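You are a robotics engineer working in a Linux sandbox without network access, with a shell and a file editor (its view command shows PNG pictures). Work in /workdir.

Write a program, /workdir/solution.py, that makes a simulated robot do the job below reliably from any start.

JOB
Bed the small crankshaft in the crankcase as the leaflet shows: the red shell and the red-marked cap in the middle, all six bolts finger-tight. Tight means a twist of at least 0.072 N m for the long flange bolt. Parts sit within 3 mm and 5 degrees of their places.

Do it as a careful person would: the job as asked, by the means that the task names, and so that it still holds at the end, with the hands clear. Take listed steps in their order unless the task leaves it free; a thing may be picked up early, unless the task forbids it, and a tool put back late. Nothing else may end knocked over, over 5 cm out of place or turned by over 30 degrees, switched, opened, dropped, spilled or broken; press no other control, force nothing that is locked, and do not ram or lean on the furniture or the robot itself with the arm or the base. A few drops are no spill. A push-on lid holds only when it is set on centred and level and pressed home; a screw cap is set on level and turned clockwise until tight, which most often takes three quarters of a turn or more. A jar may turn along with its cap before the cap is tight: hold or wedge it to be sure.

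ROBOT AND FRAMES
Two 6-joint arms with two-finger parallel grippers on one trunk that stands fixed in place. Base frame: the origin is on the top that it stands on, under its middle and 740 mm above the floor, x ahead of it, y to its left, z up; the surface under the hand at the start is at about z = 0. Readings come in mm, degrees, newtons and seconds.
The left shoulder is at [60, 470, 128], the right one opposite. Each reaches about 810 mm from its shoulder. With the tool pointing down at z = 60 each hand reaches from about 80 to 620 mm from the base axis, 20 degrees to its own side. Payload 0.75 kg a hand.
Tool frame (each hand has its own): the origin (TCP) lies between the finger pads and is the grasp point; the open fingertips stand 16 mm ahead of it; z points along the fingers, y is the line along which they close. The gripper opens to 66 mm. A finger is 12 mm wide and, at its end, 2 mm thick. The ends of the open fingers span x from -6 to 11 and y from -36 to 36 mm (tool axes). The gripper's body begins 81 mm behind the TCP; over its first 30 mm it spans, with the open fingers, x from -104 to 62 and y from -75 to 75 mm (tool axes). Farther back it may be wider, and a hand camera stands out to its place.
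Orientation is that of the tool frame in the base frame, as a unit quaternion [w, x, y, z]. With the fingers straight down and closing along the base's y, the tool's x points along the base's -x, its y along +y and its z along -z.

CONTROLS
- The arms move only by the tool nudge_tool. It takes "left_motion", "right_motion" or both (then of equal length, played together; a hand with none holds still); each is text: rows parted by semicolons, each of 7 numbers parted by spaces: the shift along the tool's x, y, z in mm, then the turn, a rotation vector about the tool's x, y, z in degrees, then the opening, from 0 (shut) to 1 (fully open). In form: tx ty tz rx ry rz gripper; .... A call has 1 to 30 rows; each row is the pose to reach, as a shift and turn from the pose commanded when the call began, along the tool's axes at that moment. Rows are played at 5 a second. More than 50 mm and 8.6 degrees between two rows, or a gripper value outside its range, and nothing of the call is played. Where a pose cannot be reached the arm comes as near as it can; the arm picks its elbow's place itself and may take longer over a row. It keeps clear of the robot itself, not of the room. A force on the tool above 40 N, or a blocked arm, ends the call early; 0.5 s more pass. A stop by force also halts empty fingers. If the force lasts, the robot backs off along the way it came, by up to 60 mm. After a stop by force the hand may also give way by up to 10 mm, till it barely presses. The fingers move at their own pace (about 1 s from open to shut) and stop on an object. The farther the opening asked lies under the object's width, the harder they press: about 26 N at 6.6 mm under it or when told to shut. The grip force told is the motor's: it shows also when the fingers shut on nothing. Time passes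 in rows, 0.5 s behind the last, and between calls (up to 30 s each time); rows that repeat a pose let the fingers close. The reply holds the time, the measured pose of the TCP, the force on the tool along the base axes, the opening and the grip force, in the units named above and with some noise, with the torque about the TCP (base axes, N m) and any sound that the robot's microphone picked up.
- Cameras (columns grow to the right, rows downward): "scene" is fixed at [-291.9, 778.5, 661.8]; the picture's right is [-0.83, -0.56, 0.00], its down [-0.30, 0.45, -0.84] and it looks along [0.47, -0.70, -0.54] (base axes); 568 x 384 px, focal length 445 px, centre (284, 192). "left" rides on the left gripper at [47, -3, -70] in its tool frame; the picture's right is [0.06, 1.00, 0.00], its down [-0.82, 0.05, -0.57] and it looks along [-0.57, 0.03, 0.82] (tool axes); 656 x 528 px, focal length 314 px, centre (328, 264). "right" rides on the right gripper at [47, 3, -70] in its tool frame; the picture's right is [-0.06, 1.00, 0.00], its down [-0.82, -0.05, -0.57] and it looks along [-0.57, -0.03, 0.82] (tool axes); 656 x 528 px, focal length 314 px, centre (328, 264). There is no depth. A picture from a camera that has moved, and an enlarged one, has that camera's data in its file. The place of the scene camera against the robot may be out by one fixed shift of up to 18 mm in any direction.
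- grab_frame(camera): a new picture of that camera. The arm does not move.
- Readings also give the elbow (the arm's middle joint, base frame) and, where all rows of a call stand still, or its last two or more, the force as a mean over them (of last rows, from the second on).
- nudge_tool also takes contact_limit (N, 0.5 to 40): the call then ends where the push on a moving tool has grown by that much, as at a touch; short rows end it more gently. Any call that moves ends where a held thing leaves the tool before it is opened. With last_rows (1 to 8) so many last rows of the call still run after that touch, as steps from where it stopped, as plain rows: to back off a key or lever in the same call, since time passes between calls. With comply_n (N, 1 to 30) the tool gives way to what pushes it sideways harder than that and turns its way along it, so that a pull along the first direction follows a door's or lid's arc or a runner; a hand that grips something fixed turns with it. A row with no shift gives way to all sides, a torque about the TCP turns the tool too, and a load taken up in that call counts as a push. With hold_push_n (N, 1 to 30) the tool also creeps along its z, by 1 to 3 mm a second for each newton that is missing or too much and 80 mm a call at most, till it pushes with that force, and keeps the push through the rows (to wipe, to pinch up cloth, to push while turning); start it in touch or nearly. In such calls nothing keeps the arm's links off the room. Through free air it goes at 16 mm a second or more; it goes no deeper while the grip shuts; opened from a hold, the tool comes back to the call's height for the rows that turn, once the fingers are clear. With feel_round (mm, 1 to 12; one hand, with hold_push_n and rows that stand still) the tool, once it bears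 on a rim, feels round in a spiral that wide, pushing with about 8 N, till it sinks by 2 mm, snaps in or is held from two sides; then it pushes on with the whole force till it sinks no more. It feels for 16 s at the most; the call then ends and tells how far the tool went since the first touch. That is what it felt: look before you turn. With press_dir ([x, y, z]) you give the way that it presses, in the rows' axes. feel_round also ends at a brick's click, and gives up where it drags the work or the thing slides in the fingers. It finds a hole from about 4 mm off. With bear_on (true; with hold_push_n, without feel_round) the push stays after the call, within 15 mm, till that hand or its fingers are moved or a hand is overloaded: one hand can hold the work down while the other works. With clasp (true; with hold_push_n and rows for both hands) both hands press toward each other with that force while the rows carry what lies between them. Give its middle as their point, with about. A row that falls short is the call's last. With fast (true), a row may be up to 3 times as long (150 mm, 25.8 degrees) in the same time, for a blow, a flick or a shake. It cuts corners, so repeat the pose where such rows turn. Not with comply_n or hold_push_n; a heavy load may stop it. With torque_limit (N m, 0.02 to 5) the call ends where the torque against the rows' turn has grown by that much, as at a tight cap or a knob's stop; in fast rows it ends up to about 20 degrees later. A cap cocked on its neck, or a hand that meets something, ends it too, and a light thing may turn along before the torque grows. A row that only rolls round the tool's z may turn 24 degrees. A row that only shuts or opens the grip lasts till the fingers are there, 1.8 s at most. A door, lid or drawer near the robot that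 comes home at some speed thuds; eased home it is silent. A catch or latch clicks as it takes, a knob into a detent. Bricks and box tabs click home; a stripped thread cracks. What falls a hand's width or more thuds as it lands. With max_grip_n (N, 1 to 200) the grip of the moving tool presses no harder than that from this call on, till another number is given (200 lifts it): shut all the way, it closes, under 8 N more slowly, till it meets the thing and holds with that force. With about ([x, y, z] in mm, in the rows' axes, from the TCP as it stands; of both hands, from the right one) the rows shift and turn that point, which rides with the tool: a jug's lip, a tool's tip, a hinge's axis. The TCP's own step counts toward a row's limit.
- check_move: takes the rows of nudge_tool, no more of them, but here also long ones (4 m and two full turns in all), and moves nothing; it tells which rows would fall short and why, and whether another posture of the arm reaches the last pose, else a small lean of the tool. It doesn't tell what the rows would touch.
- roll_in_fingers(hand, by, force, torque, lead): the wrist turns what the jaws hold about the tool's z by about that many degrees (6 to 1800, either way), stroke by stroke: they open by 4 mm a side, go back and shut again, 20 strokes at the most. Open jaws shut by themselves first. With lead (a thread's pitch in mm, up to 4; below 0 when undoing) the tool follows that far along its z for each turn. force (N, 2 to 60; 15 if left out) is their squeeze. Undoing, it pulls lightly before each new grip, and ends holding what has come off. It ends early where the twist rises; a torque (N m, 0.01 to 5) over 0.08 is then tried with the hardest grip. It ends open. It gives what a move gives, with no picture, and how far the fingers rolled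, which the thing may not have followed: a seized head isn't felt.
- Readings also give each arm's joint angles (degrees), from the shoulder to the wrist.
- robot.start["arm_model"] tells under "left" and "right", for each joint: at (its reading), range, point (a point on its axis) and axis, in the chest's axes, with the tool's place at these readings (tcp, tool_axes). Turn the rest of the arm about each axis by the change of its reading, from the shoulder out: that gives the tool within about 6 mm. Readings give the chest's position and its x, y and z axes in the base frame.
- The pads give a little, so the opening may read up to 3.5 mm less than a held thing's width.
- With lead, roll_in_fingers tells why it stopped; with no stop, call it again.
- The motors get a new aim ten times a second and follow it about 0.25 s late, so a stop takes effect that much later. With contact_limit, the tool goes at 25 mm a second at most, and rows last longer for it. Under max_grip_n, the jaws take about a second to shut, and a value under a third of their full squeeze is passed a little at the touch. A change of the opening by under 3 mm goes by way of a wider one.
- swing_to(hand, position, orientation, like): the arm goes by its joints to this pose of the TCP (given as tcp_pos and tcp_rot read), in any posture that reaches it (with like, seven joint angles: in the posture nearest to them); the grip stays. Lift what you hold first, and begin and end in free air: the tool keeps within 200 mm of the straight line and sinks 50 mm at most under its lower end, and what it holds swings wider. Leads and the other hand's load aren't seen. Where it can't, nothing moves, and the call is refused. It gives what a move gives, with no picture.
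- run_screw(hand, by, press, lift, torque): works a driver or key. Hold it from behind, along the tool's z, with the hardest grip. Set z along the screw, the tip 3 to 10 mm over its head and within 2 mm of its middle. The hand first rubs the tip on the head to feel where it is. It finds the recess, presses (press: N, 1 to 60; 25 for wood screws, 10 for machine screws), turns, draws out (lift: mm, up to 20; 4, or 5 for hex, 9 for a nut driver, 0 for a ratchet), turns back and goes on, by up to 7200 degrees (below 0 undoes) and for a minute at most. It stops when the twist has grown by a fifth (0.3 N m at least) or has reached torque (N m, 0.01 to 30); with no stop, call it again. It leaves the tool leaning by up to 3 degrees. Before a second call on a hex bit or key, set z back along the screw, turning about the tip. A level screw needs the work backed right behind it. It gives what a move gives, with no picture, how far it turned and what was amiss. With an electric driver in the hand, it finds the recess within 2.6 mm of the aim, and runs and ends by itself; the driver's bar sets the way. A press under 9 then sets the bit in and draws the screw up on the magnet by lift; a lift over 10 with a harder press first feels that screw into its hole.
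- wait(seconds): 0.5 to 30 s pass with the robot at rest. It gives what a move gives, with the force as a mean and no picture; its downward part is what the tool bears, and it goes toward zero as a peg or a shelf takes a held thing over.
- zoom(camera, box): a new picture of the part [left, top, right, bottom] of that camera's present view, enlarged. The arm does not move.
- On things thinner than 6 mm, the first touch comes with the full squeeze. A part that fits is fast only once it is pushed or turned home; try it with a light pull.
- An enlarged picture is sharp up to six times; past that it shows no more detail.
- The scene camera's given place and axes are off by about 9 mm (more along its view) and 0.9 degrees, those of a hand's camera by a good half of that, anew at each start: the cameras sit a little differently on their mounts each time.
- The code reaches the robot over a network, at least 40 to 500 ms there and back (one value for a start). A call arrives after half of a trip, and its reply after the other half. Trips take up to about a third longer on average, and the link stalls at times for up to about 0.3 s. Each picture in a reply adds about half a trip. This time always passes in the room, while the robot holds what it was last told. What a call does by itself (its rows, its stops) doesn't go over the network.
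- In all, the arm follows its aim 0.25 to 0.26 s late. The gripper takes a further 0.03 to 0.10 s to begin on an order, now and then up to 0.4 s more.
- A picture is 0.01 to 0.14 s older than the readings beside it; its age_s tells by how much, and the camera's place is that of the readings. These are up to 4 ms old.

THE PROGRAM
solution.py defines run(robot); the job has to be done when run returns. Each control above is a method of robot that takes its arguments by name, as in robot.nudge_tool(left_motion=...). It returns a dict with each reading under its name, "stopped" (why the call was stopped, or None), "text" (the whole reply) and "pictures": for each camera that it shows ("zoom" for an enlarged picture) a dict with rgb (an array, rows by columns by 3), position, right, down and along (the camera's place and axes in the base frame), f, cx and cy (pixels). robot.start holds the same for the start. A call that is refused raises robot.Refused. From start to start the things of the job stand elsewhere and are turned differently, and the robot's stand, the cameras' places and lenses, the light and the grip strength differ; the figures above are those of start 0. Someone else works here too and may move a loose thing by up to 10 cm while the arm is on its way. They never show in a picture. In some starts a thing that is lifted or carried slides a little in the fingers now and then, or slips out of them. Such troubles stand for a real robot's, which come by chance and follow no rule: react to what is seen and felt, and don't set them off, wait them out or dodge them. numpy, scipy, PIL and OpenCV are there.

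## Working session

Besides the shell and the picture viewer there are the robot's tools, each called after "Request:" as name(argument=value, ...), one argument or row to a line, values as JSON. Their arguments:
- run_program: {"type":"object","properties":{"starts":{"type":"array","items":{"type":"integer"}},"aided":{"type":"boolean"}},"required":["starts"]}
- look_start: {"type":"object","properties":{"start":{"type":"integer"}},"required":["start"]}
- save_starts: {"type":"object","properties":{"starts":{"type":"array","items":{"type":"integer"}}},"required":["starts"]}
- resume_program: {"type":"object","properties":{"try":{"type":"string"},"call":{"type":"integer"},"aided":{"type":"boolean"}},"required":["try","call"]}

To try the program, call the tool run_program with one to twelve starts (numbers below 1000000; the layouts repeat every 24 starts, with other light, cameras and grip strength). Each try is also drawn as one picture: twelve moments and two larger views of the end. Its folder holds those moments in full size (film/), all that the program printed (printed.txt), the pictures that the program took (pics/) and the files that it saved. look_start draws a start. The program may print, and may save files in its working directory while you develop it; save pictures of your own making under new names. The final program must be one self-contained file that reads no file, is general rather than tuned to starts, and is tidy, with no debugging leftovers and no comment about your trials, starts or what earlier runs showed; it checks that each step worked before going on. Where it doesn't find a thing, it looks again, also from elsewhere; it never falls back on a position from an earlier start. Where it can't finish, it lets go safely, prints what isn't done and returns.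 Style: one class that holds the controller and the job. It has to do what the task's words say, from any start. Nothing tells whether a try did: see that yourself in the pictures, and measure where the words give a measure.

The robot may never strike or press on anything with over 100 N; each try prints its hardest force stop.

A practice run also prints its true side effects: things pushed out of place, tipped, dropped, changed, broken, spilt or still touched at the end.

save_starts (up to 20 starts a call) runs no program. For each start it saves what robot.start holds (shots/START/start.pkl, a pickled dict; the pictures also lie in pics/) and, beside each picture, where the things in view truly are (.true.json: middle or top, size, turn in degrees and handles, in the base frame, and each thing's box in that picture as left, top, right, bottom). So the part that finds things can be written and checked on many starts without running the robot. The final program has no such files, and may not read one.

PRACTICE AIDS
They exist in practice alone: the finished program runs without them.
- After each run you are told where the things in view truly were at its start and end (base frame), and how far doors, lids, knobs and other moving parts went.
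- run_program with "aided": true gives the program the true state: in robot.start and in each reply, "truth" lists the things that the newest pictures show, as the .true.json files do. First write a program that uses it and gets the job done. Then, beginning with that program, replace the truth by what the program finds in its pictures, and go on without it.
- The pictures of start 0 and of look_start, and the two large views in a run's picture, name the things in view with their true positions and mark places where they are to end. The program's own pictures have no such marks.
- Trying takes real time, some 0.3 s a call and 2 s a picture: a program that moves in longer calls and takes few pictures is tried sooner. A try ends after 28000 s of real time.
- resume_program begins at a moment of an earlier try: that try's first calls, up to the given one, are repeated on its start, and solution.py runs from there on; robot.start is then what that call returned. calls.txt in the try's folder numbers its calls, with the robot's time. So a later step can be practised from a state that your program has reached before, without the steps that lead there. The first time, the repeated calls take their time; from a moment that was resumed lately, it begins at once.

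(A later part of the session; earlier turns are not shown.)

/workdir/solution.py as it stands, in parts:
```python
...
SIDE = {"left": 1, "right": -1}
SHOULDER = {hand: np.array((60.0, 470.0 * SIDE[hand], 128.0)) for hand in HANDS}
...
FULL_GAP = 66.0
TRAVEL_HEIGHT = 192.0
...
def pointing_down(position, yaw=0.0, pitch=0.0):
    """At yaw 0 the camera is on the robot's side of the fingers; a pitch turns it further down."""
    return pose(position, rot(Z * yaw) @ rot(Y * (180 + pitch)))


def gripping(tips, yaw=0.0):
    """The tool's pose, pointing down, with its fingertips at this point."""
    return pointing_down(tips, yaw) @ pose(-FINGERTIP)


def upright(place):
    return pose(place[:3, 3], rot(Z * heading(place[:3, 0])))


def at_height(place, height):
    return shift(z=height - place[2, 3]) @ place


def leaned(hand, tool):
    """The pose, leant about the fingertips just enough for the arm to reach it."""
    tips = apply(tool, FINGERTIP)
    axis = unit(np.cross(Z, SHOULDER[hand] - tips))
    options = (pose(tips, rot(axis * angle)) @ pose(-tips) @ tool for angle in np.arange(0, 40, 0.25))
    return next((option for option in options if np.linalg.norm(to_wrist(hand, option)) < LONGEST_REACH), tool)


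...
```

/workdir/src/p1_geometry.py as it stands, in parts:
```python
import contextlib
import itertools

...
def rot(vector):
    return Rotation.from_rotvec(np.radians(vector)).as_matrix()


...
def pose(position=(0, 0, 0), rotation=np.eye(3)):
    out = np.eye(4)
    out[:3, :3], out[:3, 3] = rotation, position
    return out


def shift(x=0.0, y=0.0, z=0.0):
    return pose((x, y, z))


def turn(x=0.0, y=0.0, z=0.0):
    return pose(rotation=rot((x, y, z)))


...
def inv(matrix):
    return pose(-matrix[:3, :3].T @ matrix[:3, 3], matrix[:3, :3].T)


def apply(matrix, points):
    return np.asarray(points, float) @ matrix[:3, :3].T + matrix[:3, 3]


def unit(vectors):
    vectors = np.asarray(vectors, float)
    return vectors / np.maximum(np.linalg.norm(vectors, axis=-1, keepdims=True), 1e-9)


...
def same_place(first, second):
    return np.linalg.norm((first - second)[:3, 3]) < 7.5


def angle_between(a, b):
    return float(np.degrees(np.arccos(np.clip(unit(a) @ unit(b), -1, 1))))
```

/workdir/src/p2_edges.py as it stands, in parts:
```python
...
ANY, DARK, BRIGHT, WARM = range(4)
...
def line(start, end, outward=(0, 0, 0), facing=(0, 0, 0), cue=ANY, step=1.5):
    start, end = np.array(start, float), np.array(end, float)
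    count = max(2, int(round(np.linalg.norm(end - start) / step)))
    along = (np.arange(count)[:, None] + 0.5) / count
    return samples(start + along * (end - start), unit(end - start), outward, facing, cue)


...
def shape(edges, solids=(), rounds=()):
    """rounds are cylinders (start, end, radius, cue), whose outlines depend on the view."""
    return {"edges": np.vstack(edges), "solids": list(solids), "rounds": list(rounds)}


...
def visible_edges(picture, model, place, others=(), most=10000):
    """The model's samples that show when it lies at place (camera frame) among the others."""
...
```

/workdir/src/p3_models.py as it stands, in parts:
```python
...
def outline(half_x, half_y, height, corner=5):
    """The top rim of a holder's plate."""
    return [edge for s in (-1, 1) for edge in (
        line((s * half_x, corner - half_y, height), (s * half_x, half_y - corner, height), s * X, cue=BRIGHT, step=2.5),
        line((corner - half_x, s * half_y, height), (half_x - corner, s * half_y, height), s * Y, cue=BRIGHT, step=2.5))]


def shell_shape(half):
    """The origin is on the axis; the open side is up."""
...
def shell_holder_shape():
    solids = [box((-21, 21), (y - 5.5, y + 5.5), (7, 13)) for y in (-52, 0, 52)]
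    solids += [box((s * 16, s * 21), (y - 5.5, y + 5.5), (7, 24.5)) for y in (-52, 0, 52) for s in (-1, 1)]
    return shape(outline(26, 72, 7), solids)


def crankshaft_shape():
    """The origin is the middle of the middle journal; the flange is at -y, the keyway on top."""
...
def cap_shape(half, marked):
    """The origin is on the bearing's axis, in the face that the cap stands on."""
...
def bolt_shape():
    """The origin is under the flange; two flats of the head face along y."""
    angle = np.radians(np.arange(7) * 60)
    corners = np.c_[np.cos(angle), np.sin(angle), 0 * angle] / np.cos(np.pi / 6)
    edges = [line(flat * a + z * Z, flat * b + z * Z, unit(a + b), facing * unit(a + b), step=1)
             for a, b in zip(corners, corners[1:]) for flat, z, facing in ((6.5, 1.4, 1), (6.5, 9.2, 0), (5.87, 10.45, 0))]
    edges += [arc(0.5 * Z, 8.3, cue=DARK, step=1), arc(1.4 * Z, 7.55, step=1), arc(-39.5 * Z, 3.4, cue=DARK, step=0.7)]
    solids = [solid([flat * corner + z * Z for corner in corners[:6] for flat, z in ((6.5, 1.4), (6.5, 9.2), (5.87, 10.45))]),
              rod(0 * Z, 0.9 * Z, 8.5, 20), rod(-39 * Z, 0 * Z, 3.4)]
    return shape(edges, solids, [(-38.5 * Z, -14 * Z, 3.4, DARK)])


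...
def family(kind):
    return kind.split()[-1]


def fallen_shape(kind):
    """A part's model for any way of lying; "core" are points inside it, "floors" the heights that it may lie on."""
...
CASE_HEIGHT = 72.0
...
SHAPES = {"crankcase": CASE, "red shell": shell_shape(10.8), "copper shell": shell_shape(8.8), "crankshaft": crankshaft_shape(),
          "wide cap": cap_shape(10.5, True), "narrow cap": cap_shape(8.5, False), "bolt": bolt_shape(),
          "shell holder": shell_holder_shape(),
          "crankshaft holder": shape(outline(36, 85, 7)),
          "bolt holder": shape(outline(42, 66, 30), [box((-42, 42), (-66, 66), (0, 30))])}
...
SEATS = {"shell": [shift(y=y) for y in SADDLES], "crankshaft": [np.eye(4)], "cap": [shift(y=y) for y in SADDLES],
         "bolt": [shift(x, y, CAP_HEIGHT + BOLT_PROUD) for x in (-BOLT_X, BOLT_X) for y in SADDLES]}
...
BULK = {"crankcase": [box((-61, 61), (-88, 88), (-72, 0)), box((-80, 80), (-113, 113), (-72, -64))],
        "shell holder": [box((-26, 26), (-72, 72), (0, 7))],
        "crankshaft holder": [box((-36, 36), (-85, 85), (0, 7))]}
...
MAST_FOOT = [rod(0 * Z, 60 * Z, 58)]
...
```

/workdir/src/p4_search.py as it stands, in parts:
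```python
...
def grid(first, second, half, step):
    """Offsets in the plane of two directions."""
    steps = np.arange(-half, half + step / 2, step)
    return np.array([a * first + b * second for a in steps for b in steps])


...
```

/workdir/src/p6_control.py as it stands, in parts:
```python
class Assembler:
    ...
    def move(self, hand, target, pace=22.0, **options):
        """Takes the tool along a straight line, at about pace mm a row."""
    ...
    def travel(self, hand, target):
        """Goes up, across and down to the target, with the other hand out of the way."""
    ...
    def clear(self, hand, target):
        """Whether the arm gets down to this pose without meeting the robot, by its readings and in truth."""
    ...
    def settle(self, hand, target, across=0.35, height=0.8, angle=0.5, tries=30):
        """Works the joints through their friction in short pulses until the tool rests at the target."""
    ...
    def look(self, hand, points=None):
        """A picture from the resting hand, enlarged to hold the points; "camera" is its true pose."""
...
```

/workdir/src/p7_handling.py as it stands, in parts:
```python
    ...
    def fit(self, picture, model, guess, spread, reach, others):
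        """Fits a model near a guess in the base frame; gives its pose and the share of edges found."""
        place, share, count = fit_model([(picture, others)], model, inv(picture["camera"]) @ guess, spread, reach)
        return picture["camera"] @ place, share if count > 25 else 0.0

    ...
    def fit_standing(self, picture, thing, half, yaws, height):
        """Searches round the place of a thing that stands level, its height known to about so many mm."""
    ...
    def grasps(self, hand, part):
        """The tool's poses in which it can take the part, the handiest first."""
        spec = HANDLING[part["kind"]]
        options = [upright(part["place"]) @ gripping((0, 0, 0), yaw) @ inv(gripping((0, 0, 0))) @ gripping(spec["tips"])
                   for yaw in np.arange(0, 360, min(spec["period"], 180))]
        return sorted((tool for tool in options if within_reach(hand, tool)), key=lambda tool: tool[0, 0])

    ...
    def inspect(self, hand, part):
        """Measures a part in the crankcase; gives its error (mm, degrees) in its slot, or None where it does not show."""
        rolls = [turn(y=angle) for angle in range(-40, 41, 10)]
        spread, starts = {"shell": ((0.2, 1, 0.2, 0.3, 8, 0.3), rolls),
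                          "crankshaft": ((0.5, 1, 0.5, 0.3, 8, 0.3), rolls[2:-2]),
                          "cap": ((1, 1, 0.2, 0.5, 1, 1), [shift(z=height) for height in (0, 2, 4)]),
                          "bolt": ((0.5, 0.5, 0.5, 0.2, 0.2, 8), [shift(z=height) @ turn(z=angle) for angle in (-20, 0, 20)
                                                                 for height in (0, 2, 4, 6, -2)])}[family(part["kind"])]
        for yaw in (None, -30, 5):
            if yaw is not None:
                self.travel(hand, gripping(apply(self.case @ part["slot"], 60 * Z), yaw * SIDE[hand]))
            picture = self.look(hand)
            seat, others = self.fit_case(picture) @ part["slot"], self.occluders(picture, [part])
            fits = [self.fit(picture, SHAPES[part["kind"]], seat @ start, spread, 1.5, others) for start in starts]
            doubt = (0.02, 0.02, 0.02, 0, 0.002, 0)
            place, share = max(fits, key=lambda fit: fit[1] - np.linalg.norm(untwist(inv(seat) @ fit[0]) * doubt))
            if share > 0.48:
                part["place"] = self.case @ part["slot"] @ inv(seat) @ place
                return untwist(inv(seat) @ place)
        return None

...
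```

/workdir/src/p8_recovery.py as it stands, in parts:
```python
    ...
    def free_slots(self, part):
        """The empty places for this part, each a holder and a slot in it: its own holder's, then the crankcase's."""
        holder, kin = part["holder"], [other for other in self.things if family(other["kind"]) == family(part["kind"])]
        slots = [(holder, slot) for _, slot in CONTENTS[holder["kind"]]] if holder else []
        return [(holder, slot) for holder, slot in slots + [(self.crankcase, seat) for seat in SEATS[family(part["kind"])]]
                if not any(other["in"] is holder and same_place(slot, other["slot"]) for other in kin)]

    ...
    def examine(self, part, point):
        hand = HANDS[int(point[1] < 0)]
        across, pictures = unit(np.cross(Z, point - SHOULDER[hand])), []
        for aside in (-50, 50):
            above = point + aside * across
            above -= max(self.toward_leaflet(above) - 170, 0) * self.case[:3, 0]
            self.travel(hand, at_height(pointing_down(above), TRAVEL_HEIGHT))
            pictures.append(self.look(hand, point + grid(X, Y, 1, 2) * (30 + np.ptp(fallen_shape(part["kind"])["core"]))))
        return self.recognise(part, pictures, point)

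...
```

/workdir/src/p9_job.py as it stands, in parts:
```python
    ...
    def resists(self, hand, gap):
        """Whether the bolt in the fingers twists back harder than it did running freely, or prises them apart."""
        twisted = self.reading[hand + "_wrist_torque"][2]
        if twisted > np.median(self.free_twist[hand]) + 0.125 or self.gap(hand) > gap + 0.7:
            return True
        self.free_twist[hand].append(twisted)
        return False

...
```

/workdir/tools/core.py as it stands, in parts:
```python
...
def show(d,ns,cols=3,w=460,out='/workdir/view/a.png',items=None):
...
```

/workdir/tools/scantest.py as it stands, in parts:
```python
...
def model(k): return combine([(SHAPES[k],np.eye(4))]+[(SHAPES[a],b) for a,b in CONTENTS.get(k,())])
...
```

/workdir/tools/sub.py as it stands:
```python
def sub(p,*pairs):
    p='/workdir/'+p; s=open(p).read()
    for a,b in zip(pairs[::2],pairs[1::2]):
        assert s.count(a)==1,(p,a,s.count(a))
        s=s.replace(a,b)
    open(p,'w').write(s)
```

```bash
cd /workdir && cat src/p4_search.py
```

```text
# ---------------------------------------------------------------- finding things in a picture

def plan_view(picture, camera, height, centre, half, scale):
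    """The picture laid onto a level plane: colours, what it covers, and x and y of its pixels."""
    steps = np.arange(-half, half, 1 / scale)
    xs, ys = np.meshgrid(centre[0] + steps, centre[1] + steps)
    seen = apply(inv(camera), np.dstack([xs, ys, np.full_like(xs, height)]))
    pixels = project(picture, seen)
    smooth = cv2.GaussianBlur(picture["rgb"].astype(np.float32), (0, 0), 0.6)
    colours = cv2.remap(smooth, pixels.astype(np.float32), None, cv2.INTER_LINEAR, borderMode=cv2.BORDER_REPLICATE)
    return colours, in_frame(picture, pixels, 1) & (seen[..., 2] > 20), xs, ys


def dark_spots(picture, camera, height, centre, half, radius, least=0.22):
    """Round dark spots of about this radius on a level plane: rows of x, y, z and contrast."""
    scale = 6 / radius
    colours, covered, xs, ys = plan_view(picture, camera, height, centre, half, scale)
    light = colours.max(2)
    inner, near = cv2.GaussianBlur(light, (0, 0), 2.2), cv2.GaussianBlur(light, (0, 0), 1.0)
    ring = np.sort([np.roll(near, (round(8.6 * np.sin(a)), round(8.6 * np.cos(a))), (0, 1))
                    for a in np.arange(12) * np.pi / 6], axis=0)
    contrast = np.where(covered, (ring[1] + ring[5] - 2 * inner) / (ring[1] + ring[5] + 16), 0)
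    contrast = cv2.GaussianBlur(np.where(ring[1] > 1.15 * inner, contrast, 0).astype(np.float32), (0, 0), 1.2)
    peaks = (contrast == ndimage.maximum_filter(contrast, 11)) & (contrast > least)
    spots = np.c_[xs[peaks], ys[peaks], np.full(peaks.sum(), height), contrast[peaks]]
    return spots[np.argsort(-spots[:, 3])]


def fit_points(picture, points, pixels, place, spread, tolerances):
    """Draws model points onto the nearest of the pixels; gives the pose and how many matched."""
    prior, stiff, close = place.copy(), np.diag(1 / np.array(spread, float) ** 2), []
    for tolerance in tolerances:
        seen = apply(place, points)
        gaps = (pixels[None] - project(picture, seen)[:, None]) * seen[:, 2, None, None] / picture["f"]
        nearest = np.linalg.norm(gaps, axis=2).argmin(1)
        gaps = gaps[np.arange(len(points)), nearest]
        close = np.linalg.norm(gaps, axis=1) < tolerance
        if close.sum() < 2:
            break
        jacobian = np.vstack([edge_jacobian(picture, points[close], place, np.tile(axis, (close.sum(), 1)), seen[close])
                              * seen[close, 2:] / picture["f"] for axis in np.eye(2)])
        place = place @ twist(np.linalg.solve(jacobian.T @ jacobian + stiff, jacobian.T @ gaps[close].T.ravel()
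                                              - stiff @ untwist(inv(prior) @ place)))
    return place, int(np.sum(close))


def find_crankcase(picture, camera, others):
    """The crankcase's pose in the camera's frame, from its holes; either end may come first."""
    large = dark_spots(picture, camera, 70, (150, 0), 190, 4.0)[:16]
    small = dark_spots(picture, camera, 70, (150, 0), 190, 2.5, 0.15)[:40]
    pixels = project(picture, apply(inv(camera), np.vstack([large, small])[:, :3]))
    trials = []
    for a, b in itertools.combinations(large[:, :3], 2):
        size = np.linalg.norm(a - b) / (2 * BOLT_X)
        if 0.75 < size < 1.3:
            for y in SADDLES:
                place = inv(camera) @ pose((a + b) / 2, rot(Z * heading(b - a)))
                place[:3, 3] /= size
                trials.append(fit_points(picture, CASE_HOLES, pixels, place @ shift(y=-y),
                                         (20, 20, 20, 4, 4, 5), (7, 7, 5, 4, 3, 2, 1.5)))
    fits = [(fit_model([(picture, others)], CASE, place, (5, 5, 8, 3, 3, 3), 2.0), count)
            for place, count in sorted(trials, key=lambda trial: -trial[1])[:4] if count >= 6]
    fits = [fit for fit, count in fits if fit[1] > (0.6 if count < 11 else 0.38) and fit[2] > 200]
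    return max(fits, key=lambda fit: fit[1] * fit[2]) if fits else None


def direction_maps(picture, shrink):
    """For eight directions, how strongly an edge across that direction shows near each pixel."""
    maps = picture.setdefault("maps", {})
    if shrink not in maps:
        small = cv2.resize(picture["rgb"].astype(np.float32), None, fx=1 / shrink, fy=1 / shrink,
                           interpolation=cv2.INTER_AREA)
        tone = np.sqrt(cv2.GaussianBlur(small, (0, 0), 0.6) + 4)
        across, down = (cv2.Sobel(tone, -1, *order) / 4 for order in ((1, 0), (0, 1)))
        whole = np.sqrt((across ** 2 + down ** 2).mean(2)) + 1e-6
        layers = []
        for angle in np.arange(8) * np.pi / 8:
            along = np.sqrt(((across * np.cos(angle) + down * np.sin(angle)) ** 2).mean(2))
            layer = ((along / whole) ** 8 * whole ** 2 / (whole ** 2 + 0.5)).astype(np.float32)
            layers.append(cv2.GaussianBlur(cv2.dilate(layer, np.ones((2, 2))), (0, 0), 0.9))
        maps[shrink] = np.array(layers) - 0.8 * np.mean(layers, axis=0)
    return maps[shrink]


def sweep(picture, model, places, offsets, others=(), step=2.0, count=3):
    """The poses whose edges lie best on the picture's, among the places moved by each of the offsets.

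    All is in the camera's frame; step is the offsets' spacing."""
    scale = picture["f"] / max(places[0][2, 3], 50)
    shrink = max(1, int(round(scale * step / 2.6)))
    maps, found = direction_maps(picture, shrink), []
    for place in places:
        edges = visible_edges(picture, model, place, others, 300)
        if len(edges) < 12:
            continue
        _, normals, seen = edge_geometry(picture, edges, place)
        layers = np.round(np.arctan2(normals[:, 1], normals[:, 0]) * 8 / np.pi).astype(int) % 8
        pixels = ((project(picture, seen + offsets[:, None]) + 0.5) / shrink + 0.5).astype(int)
        pixels = np.clip(pixels, 0, np.array(maps.shape[:0:-1]) - 1)
        scores = maps[layers, pixels[..., 1], pixels[..., 0]].mean(1)
        found.append((scores.max(), pose(offsets[scores.argmax()]) @ place))
    return sorted(found, key=lambda entry: -entry[0])[:count]


def grid(first, second, half, step):
    """Offsets in the plane of two directions."""
    steps = np.arange(-half, half + step / 2, step)
    return np.array([a * first + b * second for a in steps for b in steps])


def clutter(picture, points, dark=False):
    """For points in the camera's frame: 1 on a thing (or a dark one), 0 on the blue bench, 0.5 out of view."""
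    if "clutter" not in picture:
        smooth = cv2.GaussianBlur(picture["rgb"].astype(np.float32), (0, 0), 1.5) + 8
        blue = np.log(smooth[..., 2] / smooth[..., 0])
        bench = blue > np.percentile(blue, 80) - 0.23
        picture["clutter"] = ~bench, smooth[..., 2] < 0.6 * np.median(smooth[bench][:, 2])
    pixels = project(picture, points)
    inside = in_frame(picture, pixels, 0)
    pixels = pixels.astype(int) * inside[..., None]
    return np.where(inside, picture["clutter"][int(dark)][pixels[..., 1], pixels[..., 0]], 0.5)


def scan(picture, model, period, rest=np.eye(4), known=(), cell=90.0):
    """Fits (share of edges, pose) of a model that rests anywhere in view but behind known things, best first."""
    seen, dark = inv(picture["camera"]), model.get("dark", False)
    points = apply(rest, model["edges"][::len(model["edges"]) // 24, :3])
    middle, radius = points.mean(0), np.linalg.norm(points - points.mean(0), axis=1).max()
    core = apply(rest, model["core"]) if "core" in model else middle + 0.7 * (points - middle)
    ring = middle + (points - middle) * (1.3 + 12 / radius)
    heart = core[np.linalg.norm(core - middle, axis=1).argmin()] if "core" in model else middle
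    step = max(3.0, radius / 22)
    yaw_step = period / max(1, round(period * max(radius, 30) / step / 200))
    offsets, found = grid(seen[:3, 0], seen[:3, 1], cell / 2, step), []
    for corner in grid(X, Y, 3 * cell, cell) + picture["camera"][:3, 3] * (1, 1, 0):
        near = offsets[clutter(picture, apply(seen, corner + heart * Z) + offsets, dark) == 1]
        for other, where in known:
            tops = apply(inv(where) @ seen, corner + max(heart[2], 10) * Z) + near @ where[:3, :3]
            near = near[~hidden(tops, inv(where)[:3, 3], other["solids"])]
        for yaw in np.arange(0, period, yaw_step) if len(near) else ():
            place = seen @ pose(corner, rot(Z * yaw)) @ pose(-heart * (1, 1, 0))
            fitting = near[clutter(picture, apply(place, core) + near[:, None], dark).mean(1) > 0.8]
            fitting = fitting[clutter(picture, apply(place, ring) + fitting[:, None], dark).mean(1) < 0.7]
            if len(fitting):
                found += sweep(picture, model, [place @ rest], fitting, step=step)
    fits, others = [], [picture["fingers"], *known]
    for _, place in sorted(found, key=lambda entry: -entry[0]):
        if len(fits) < (10 if known else 6) and sum(np.linalg.norm((place - tried)[:3, 3]) < 15 for *_, tried in fits) < 2:
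            nearby = [place @ inv(rest) @ turn(z=yaw_step * share) @ rest for share in (-0.5, -0.25, 0, 0.25, 0.5)]
            for _, start in sweep(picture, model, nearby, grid(seen[:3, 0], seen[:3, 1], 6, 1.5), others, 1.5, 1):
                fitted, share, count = fit_model([(picture, others)], model, start, level_spread(rest, 4, 2, 5), 2.5)
                whole = len(visible_edges({**picture, "f": 1.0}, model, fitted))
                fits.append((share * min(1.0, count / (0.7 * whole + 1)), picture["camera"] @ fitted, place))
    return sorted((fit[:2] for fit in fits), key=lambda fit: -fit[0])


def redness(picture, point):
    """The logarithm of red over green where a point (base frame) shows."""
    column, row = np.maximum(project(picture, apply(inv(picture["camera"]), point)), 2).astype(int)
    patch = picture["rgb"][row - 2:row + 3, column - 2:column + 3].reshape(-1, 3)
    red, green, _ = np.log(np.median(patch, axis=0) + 4) if len(patch) else (0, 0, 0)
    return red - green


def is_marked(picture, cap):
    """Whether the top of the cap at this pose is redder in the middle than beside it."""
    left, middle, right = (redness(picture, apply(cap, (x, 0, CAP_HEIGHT))) for x in (-14, 0, 14))
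    return middle - min(left, right) > 0.35


def shows_lining(picture, cap):
    """Whether the cap at this pose shows the warm colour of its shell where it would meet the journal."""
    lining, foot = (min(redness(picture, apply(cap, (x * side, 0, z))) for side in (-1, 1)) for x, z in ((10, 11.4), (33, 0)))
    return lining - foot > 0.2


def read_label(picture, centre):
    """Which way along y the arrow of a label points (its spaces lie toward that end); 0 without a label."""
    colours, covered, xs, _ = plan_view(picture, picture["camera"], centre[2], centre, 33, 5)
    light = colours.mean(2)
    paper = cv2.morphologyEx(light, cv2.MORPH_CLOSE, np.ones((11, 11)))
    ink = (light < 0.7 * paper) & covered & (np.abs(xs - centre[0]) < 4.5)
    rows = np.flatnonzero(ink.sum(1) > 1)
    if len(rows) < 120:
        return 0
    spaces = rows[np.argsort(-np.diff(rows))[:2]]
    return np.sign(spaces.mean() - (rows[0] + rows[-1]) / 2)
```

```bash
cd /workdir && awk 'length>120 {print FILENAME":"FNR": "$0}' src/p*.py
```

```text
src/p2_edges.py:55:     return np.any([(points @ planes[:, :3].T + planes[:, 3] < 0).all(1) for planes in solids] + [points[:, 0] * 0], axis=0)
src/p2_edges.py:175:         shown = [visible_edges(picture, model, frame @ place, others) for (picture, others), frame in zip(views, frames)]
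src/p3_models.py:34:         line((corner - half_x, s * half_y, height), (half_x - corner, s * half_y, height), s * Y, cue=BRIGHT, step=2.5))]
src/p3_models.py:112:              for a, b in zip(corners, corners[1:]) for flat, z, facing in ((6.5, 1.4, 1), (6.5, 9.2, 0), (5.87, 10.45, 0))]
src/p3_models.py:114:     solids = [solid([flat * corner + z * Z for corner in corners[:6] for flat, z in ((6.5, 1.4), (6.5, 9.2), (5.87, 10.45))]),
src/p3_models.py:173:             core = np.array([(x, 0, z) for x in (-30, -22, 22, 30) for z in (6, 22)] + [(x, 0, 21) for x in (-12, 0, 12)])
src/p3_models.py:185:     return pose(-(model["edges"][:, :3] @ unit(up)).min() * Z, rot((unit(axis) if axis.any() else Y) * angle_between(up, Z)))
src/p3_models.py:192: SHAPES = {"crankcase": CASE, "red shell": shell_shape(10.8), "copper shell": shell_shape(8.8), "crankshaft": crankshaft_shape(),
src/p4_search.py:150:         if len(fits) < (10 if known else 6) and sum(np.linalg.norm((place - tried)[:3, 3]) < 15 for *_, tried in fits) < 2:
src/p4_search.py:175:     lining, foot = (min(redness(picture, apply(cap, (x * side, 0, z))) for side in (-1, 1)) for x, z in ((10, 11.4), (33, 0)))
src/p6_control.py:107:             stops = [at_height(stop, TRAVEL_HEIGHT) for stop in (here, target) if stop[2, 3] < TRAVEL_HEIGHT - 5] + stops
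src/p6_control.py:231:             return np.r_[np.ravel(errors), (unknown[4:].reshape(2, 12) / spread).ravel(), (unknown[2] - CASE_HEIGHT) / 0.3]
src/p7_handling.py:7:                 self.travel(hand, pointing_down((label[0] + 15 * side, label[1] + 100 * SIDE[hand], 240), -90 * SIDE[hand]))
src/p7_handling.py:214:                     and any(self.clear(hand, nearly @ inv(holder["place"]) @ tool) for tool in self.grasps(hand, part))):
src/p7_handling.py:249:         place, share = self.fit_standing(picture, part, 4, range(-30, 30, 10) if spec["period"] == 60 else (-3, 0, 3), 0.1)
src/p7_handling.py:286:         """Whether the tool reaches a seat, and the seat turned, as the part allows, so that the tool stands handiest."""
src/p7_handling.py:313:         self.move(hand, leaned(hand, upright(saddle) @ gripping((0, 0, -20), 180 * (saddle[:3, 0] @ target[:3, 0] > 0))), 3)
src/p7_handling.py:380:         """Measures a part in the crankcase; gives its error (mm, degrees) in its slot, or None where it does not show."""
src/p7_handling.py:385:                           "bolt": ((0.5, 0.5, 0.5, 0.2, 0.2, 8), [shift(z=height) @ turn(z=angle) for angle in (-20, 0, 20)
src/p7_handling.py:402:         point, yaw, gap = ((-18.5 * np.sign(roll), 0, -0.3), 0, 0) if "shell" in part["kind"] else ((0, 0, 11.3), 27, 64)
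src/p7_handling.py:425:         return "shell" in part["kind"] or (np.abs(error[:5]) < (2, 2, 2.5 if part["kind"] == "bolt" else 1.6, 3, 4.5)).all()
src/p8_recovery.py:6:         return [(MAST_FOOT, np.eye(4))] + [(SHAPES[thing["kind"]]["solids"] + BULK.get(thing["kind"], []), thing["place"])
src/p8_recovery.py:16:         if any(same_place(holder["place"] @ slot, place) for holder, slot in self.free_slots(part)) and place[2, 2] > 0.7:
src/p8_recovery.py:29:         return [(holder, slot) for holder, slot in slots + [(self.crankcase, seat) for seat in SEATS[family(part["kind"])]]
src/p8_recovery.py:53:         """How a part may lie near a point, in a slot or not: a model, poses to begin with and how far off they may be."""
src/p8_recovery.py:78:                         shares = [self.fit(picture, model, place, [0.7] * 6, 1.5, others)[1] for picture, others in views]
src/p8_recovery.py:89:             pictures.append(self.look(hand, point + grid(X, Y, 1, 2) * (30 + np.ptp(fallen_shape(part["kind"])["core"]))))
src/p8_recovery.py:96:         stops = [(x, y * side) for x, y in ((-60, 200), (70, 110), (200, 170), (70, 300), (250, 450)) for side in (-1, 1)]
src/p8_recovery.py:184:         picture = self.look(hand, apply(part["place"], model["core"].mean(0)) + grid(X, Y, 1, 2) * np.ptp(model["core"]))
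src/p9_job.py:13:         """Turns a bolt in by half turns of the wrist, the last care mm in small steps; tells whether it came to resist."""
src/p9_job.py:26:             self.settle(hand, shift(z=-min(sunk, proud)) @ grip, 1.0 if sunk else 0.5, 0.8, (0.5, 0.5, 2), 3 if sunk else 12)
```

```bash
cd /workdir && python3 - <<'EOF'
import sys; sys.path.insert(0,'tools')
from sub import sub
sub('src/p1_geometry.py','import contextlib\n','''"""Beds the small crankshaft in its crankcase: shells, crankshaft, caps, then six bolts, finger-tight.

Parts are found and measured by fitting edge models to the hand cameras' pictures. The fixed crankcase
is the gauge from which the errors of the joint readings and of the camera mounts are learnt.
"""
import contextlib
''')
sub('src/p2_edges.py',
'''    return np.any([(points @ planes[:, :3].T + planes[:, 3] < 0).all(1) for planes in solids] + [points[:, 0] * 0], axis=0)
''','''    within = [(points @ planes[:, :3].T + planes[:, 3] < 0).all(1) for planes in solids]
    return np.any(within + [np.zeros(len(points), bool)], axis=0)
''',
'''        shown = [visible_edges(picture, model, frame @ place, others) for (picture, others), frame in zip(views, frames)]
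''','''        shown = [visible_edges(picture, model, frame @ place, others)
                 for (picture, others), frame in zip(views, frames)]
''')
sub('src/p3_models.py',
'''    return [edge for s in (-1, 1) for edge in (
        line((s * half_x, corner - half_y, height), (s * half_x, half_y - corner, height), s * X, cue=BRIGHT, step=2.5),
        line((corner - half_x, s * half_y, height), (half_x - corner, s * half_y, height), s * Y, cue=BRIGHT, step=2.5))]
''','''    return [line(start, end, outward, cue=BRIGHT, step=2.5) for s in (-1, 1) for start, end, outward in (
        ((s * half_x, corner - half_y, height), (s * half_x, half_y - corner, height), s * X),
        ((corner - half_x, s * half_y, height), (half_x - corner, s * half_y, height), s * Y))]
''',
'''    edges = [line(flat * a + z * Z, flat * b + z * Z, unit(a + b), facing * unit(a + b), step=1)
             for a, b in zip(corners, corners[1:]) for flat, z, facing in ((6.5, 1.4, 1), (6.5, 9.2, 0), (5.87, 10.45, 0))]
''','''    levels = ((6.5, 1.4, 1), (6.5, 9.2, 0), (5.87, 10.45, 0))
    edges = [line(flat * a + z * Z, flat * b + z * Z, unit(a + b), facing * unit(a + b), step=1)
             for a, b in zip(corners, corners[1:]) for flat, z, facing in levels]
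''',
"for flat, z in ((6.5, 1.4), (6.5, 9.2), (5.87, 10.45))]),","for flat, z, _ in levels]),",
'''            core = np.array([(x, 0, z) for x in (-30, -22, 22, 30) for z in (6, 22)] + [(x, 0, 21) for x in (-12, 0, 12)])
''','''            core = np.array([(x, 0, z) for x in (-30, -22, 22, 30) for z in (6, 22)]
                            + [(x, 0, 21) for x in (-12, 0, 12)])
''',
'''    return pose(-(model["edges"][:, :3] @ unit(up)).min() * Z, rot((unit(axis) if axis.any() else Y) * angle_between(up, Z)))
''','''    lowest = (model["edges"][:, :3] @ unit(up)).min()
    return pose(-lowest * Z, rot((unit(axis) if axis.any() else Y) * angle_between(up, Z)))
''',
'''"copper shell": shell_shape(8.8), "crankshaft": crankshaft_shape(),
          "wide cap": cap_shape(10.5, True), "narrow cap": cap_shape(8.5, False), "bolt": bolt_shape(),
          "shell holder": shell_holder_shape(),
          "crankshaft holder": shape(outline(36, 85, 7)),
''','''"copper shell": shell_shape(8.8),
          "crankshaft": crankshaft_shape(), "wide cap": cap_shape(10.5, True), "narrow cap": cap_shape(8.5, False),
          "bolt": bolt_shape(), "shell holder": shell_holder_shape(), "crankshaft holder": shape(outline(36, 85, 7)),
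''')
sub('src/p4_search.py',
'''        if len(fits) < (10 if known else 6) and sum(np.linalg.norm((place - tried)[:3, 3]) < 15 for *_, tried in fits) < 2:
''','''        tried_here = sum(np.linalg.norm((place - tried)[:3, 3]) < 15 for *_, tried in fits)
        if len(fits) < (10 if known else 6) and tried_here < 2:
''',
'''for side in (-1, 1)) for x, z in ((10, 11.4), (33, 0)))
''','''for side in (-1, 1))
                    for x, z in ((10, 11.4), (33, 0)))
''')
sub('src/p6_control.py',
'''            stops = [at_height(stop, TRAVEL_HEIGHT) for stop in (here, target) if stop[2, 3] < TRAVEL_HEIGHT - 5] + stops
''','''            stops[:0] = [at_height(stop, TRAVEL_HEIGHT) for stop in (here, target) if stop[2, 3] < TRAVEL_HEIGHT - 5]
''',
'''(unknown[4:].reshape(2, 12) / spread).ravel(), (unknown[2] - CASE_HEIGHT) / 0.3]
''','''(unknown[4:].reshape(2, 12) / spread).ravel(),
                         (unknown[2] - CASE_HEIGHT) / 0.3]
''')
sub('src/p7_handling.py',
'''                self.travel(hand, pointing_down((label[0] + 15 * side, label[1] + 100 * SIDE[hand], 240), -90 * SIDE[hand]))
''','''                vantage = (label[0] + 15 * side, label[1] + 100 * SIDE[hand], 240)
                self.travel(hand, pointing_down(vantage, -90 * SIDE[hand]))
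''',
'''                    and any(self.clear(hand, nearly @ inv(holder["place"]) @ tool) for tool in self.grasps(hand, part))):
''','''                    and any(self.clear(hand, nearly @ inv(holder["place"]) @ tool)
                            for tool in self.grasps(hand, part))):
''',
'''        place, share = self.fit_standing(picture, part, 4, range(-30, 30, 10) if spec["period"] == 60 else (-3, 0, 3), 0.1)
''','''        yaws = range(-30, 30, 10) if part["kind"] == "bolt" else (-3, 0, 3)
        place, share = self.fit_standing(picture, part, 4, yaws, 0.1)
''',
'"""Whether the tool reaches a seat, and the seat turned, as the part allows, so that the tool stands handiest."""',
'"""Whether the tool reaches a seat, and the seat turned, as the part allows, the handiest way round."""',
'''        self.move(hand, leaned(hand, upright(saddle) @ gripping((0, 0, -20), 180 * (saddle[:3, 0] @ target[:3, 0] > 0))), 3)
''','''        way_round = 180 * (saddle[:3, 0] @ target[:3, 0] > 0)
        self.move(hand, leaned(hand, upright(saddle) @ gripping((0, 0, -20), way_round)), 3)
''',
'"""Measures a part in the crankcase; gives its error (mm, degrees) in its slot, or None where it does not show."""',
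'"""Measures a part in the crankcase; gives its error (mm, degrees) in its slot, or None if it does not show."""',
'''        spread, starts = {"shell"''','''        heads = [shift(z=height) @ turn(z=angle) for angle in (-20, 0, 20) for height in (0, 2, 4, 6, -2)]
        spread, starts = {"shell"''',
'''[shift(z=height) @ turn(z=angle) for angle in (-20, 0, 20)
                                                                 for height in (0, 2, 4, 6, -2)])}''','heads)}',
'''        point, yaw, gap = ((-18.5 * np.sign(roll), 0, -0.3), 0, 0) if "shell" in part["kind"] else ((0, 0, 11.3), 27, 64)
''','''        point, yaw, gap = {"shell": ((-18.5 * np.sign(roll), 0, -0.3), 0, 0),
                           "crankshaft": ((0, 0, 11.3), 27, FULL_GAP)}[family(part["kind"])]
''',
'''        return "shell" in part["kind"] or (np.abs(error[:5]) < (2, 2, 2.5 if part["kind"] == "bolt" else 1.6, 3, 4.5)).all()
''','''        limits = (2, 2, 2.5 if part["kind"] == "bolt" else 1.6, 3, 4.5)
        return "shell" in part["kind"] or (np.abs(error[:5]) < limits).all()
''')
sub('src/p8_recovery.py',
'''        return [(MAST_FOOT, np.eye(4))] + [(SHAPES[thing["kind"]]["solids"] + BULK.get(thing["kind"], []), thing["place"])
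                                           for thing in self.things if thing is not part]
''','''        return [(MAST_FOOT, np.eye(4))] + [
            (SHAPES[thing["kind"]]["solids"] + BULK.get(thing["kind"], []), thing["place"])
            for thing in self.things if thing is not part]
''',
'''        if any(same_place(holder["place"] @ slot, place) for holder, slot in self.free_slots(part)) and place[2, 2] > 0.7:
''','''        in_slot = any(same_place(holder["place"] @ slot, place) for holder, slot in self.free_slots(part))
        if in_slot and place[2, 2] > 0.7:
''',
'''        return [(holder, slot) for holder, slot in slots + [(self.crankcase, seat) for seat in SEATS[family(part["kind"])]]
''','''        slots += [(self.crankcase, seat) for seat in SEATS[family(part["kind"])]]
        return [(holder, slot) for holder, slot in slots
''',
'"""How a part may lie near a point, in a slot or not: a model, poses to begin with and how far off they may be."""',
'"""How a part may lie near a point, in a slot or not: a model, first poses and how far off they may be."""',
'''                        shares = [self.fit(picture, model, place, [0.7] * 6, 1.5, others)[1] for picture, others in views]
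''','''                        shares = [self.fit(picture, model, place, [0.7] * 6, 1.5, others)[1]
                                  for picture, others in views]
''',
'''        across, pictures = unit(np.cross(Z, point - SHOULDER[hand])), []
''','''        across, pictures = unit(np.cross(Z, point - SHOULDER[hand])), []
        corners = point + grid(X, Y, 1, 2) * (30 + np.ptp(fallen_shape(part["kind"])["core"]))
''',
'''self.look(hand, point + grid(X, Y, 1, 2) * (30 + np.ptp(fallen_shape(part["kind"])["core"]))))''','self.look(hand, corners))',
'''(70, 300), (250, 450)) for side in (-1, 1)]
''','''(70, 300), (250, 450))
                 for side in (-1, 1)]
''',
'''        picture = self.look(hand, apply(part["place"], model["core"].mean(0)) + grid(X, Y, 1, 2) * np.ptp(model["core"]))
''','''        middle = apply(part["place"], model["core"].mean(0))
        picture = self.look(hand, middle + grid(X, Y, 1, 2) * np.ptp(model["core"]))
''')
sub('src/p9_job.py',
'"""Turns a bolt in by half turns of the wrist, the last care mm in small steps; tells whether it came to resist."""',
'"""Turns a bolt in by half turns of the wrist, the last care mm in small steps; tells whether it resists."""',
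'''            self.settle(hand, shift(z=-min(sunk, proud)) @ grip, 1.0 if sunk else 0.5, 0.8, (0.5, 0.5, 2), 3 if sunk else 12)
''','''            across, tries = (1.0, 3) if sunk else (0.5, 12)
            self.settle(hand, shift(z=-min(sunk, proud)) @ grip, across, 0.8, (0.5, 0.5, 2), tries)
''')
EOF
./build.sh final; python3 tools/lint.py | tail -3; awk 'length>120 {print FILENAME":"FNR": "$0}' src/p*.py; python3 -c "
import solution; print('ok')"; cp -r src /tmp/src_v1
```

```text
unused arg lay_bolt part
unused arg lay_bolt seat
1930 lines; 0 over 120; 0 over 125; longest 120
ok
```

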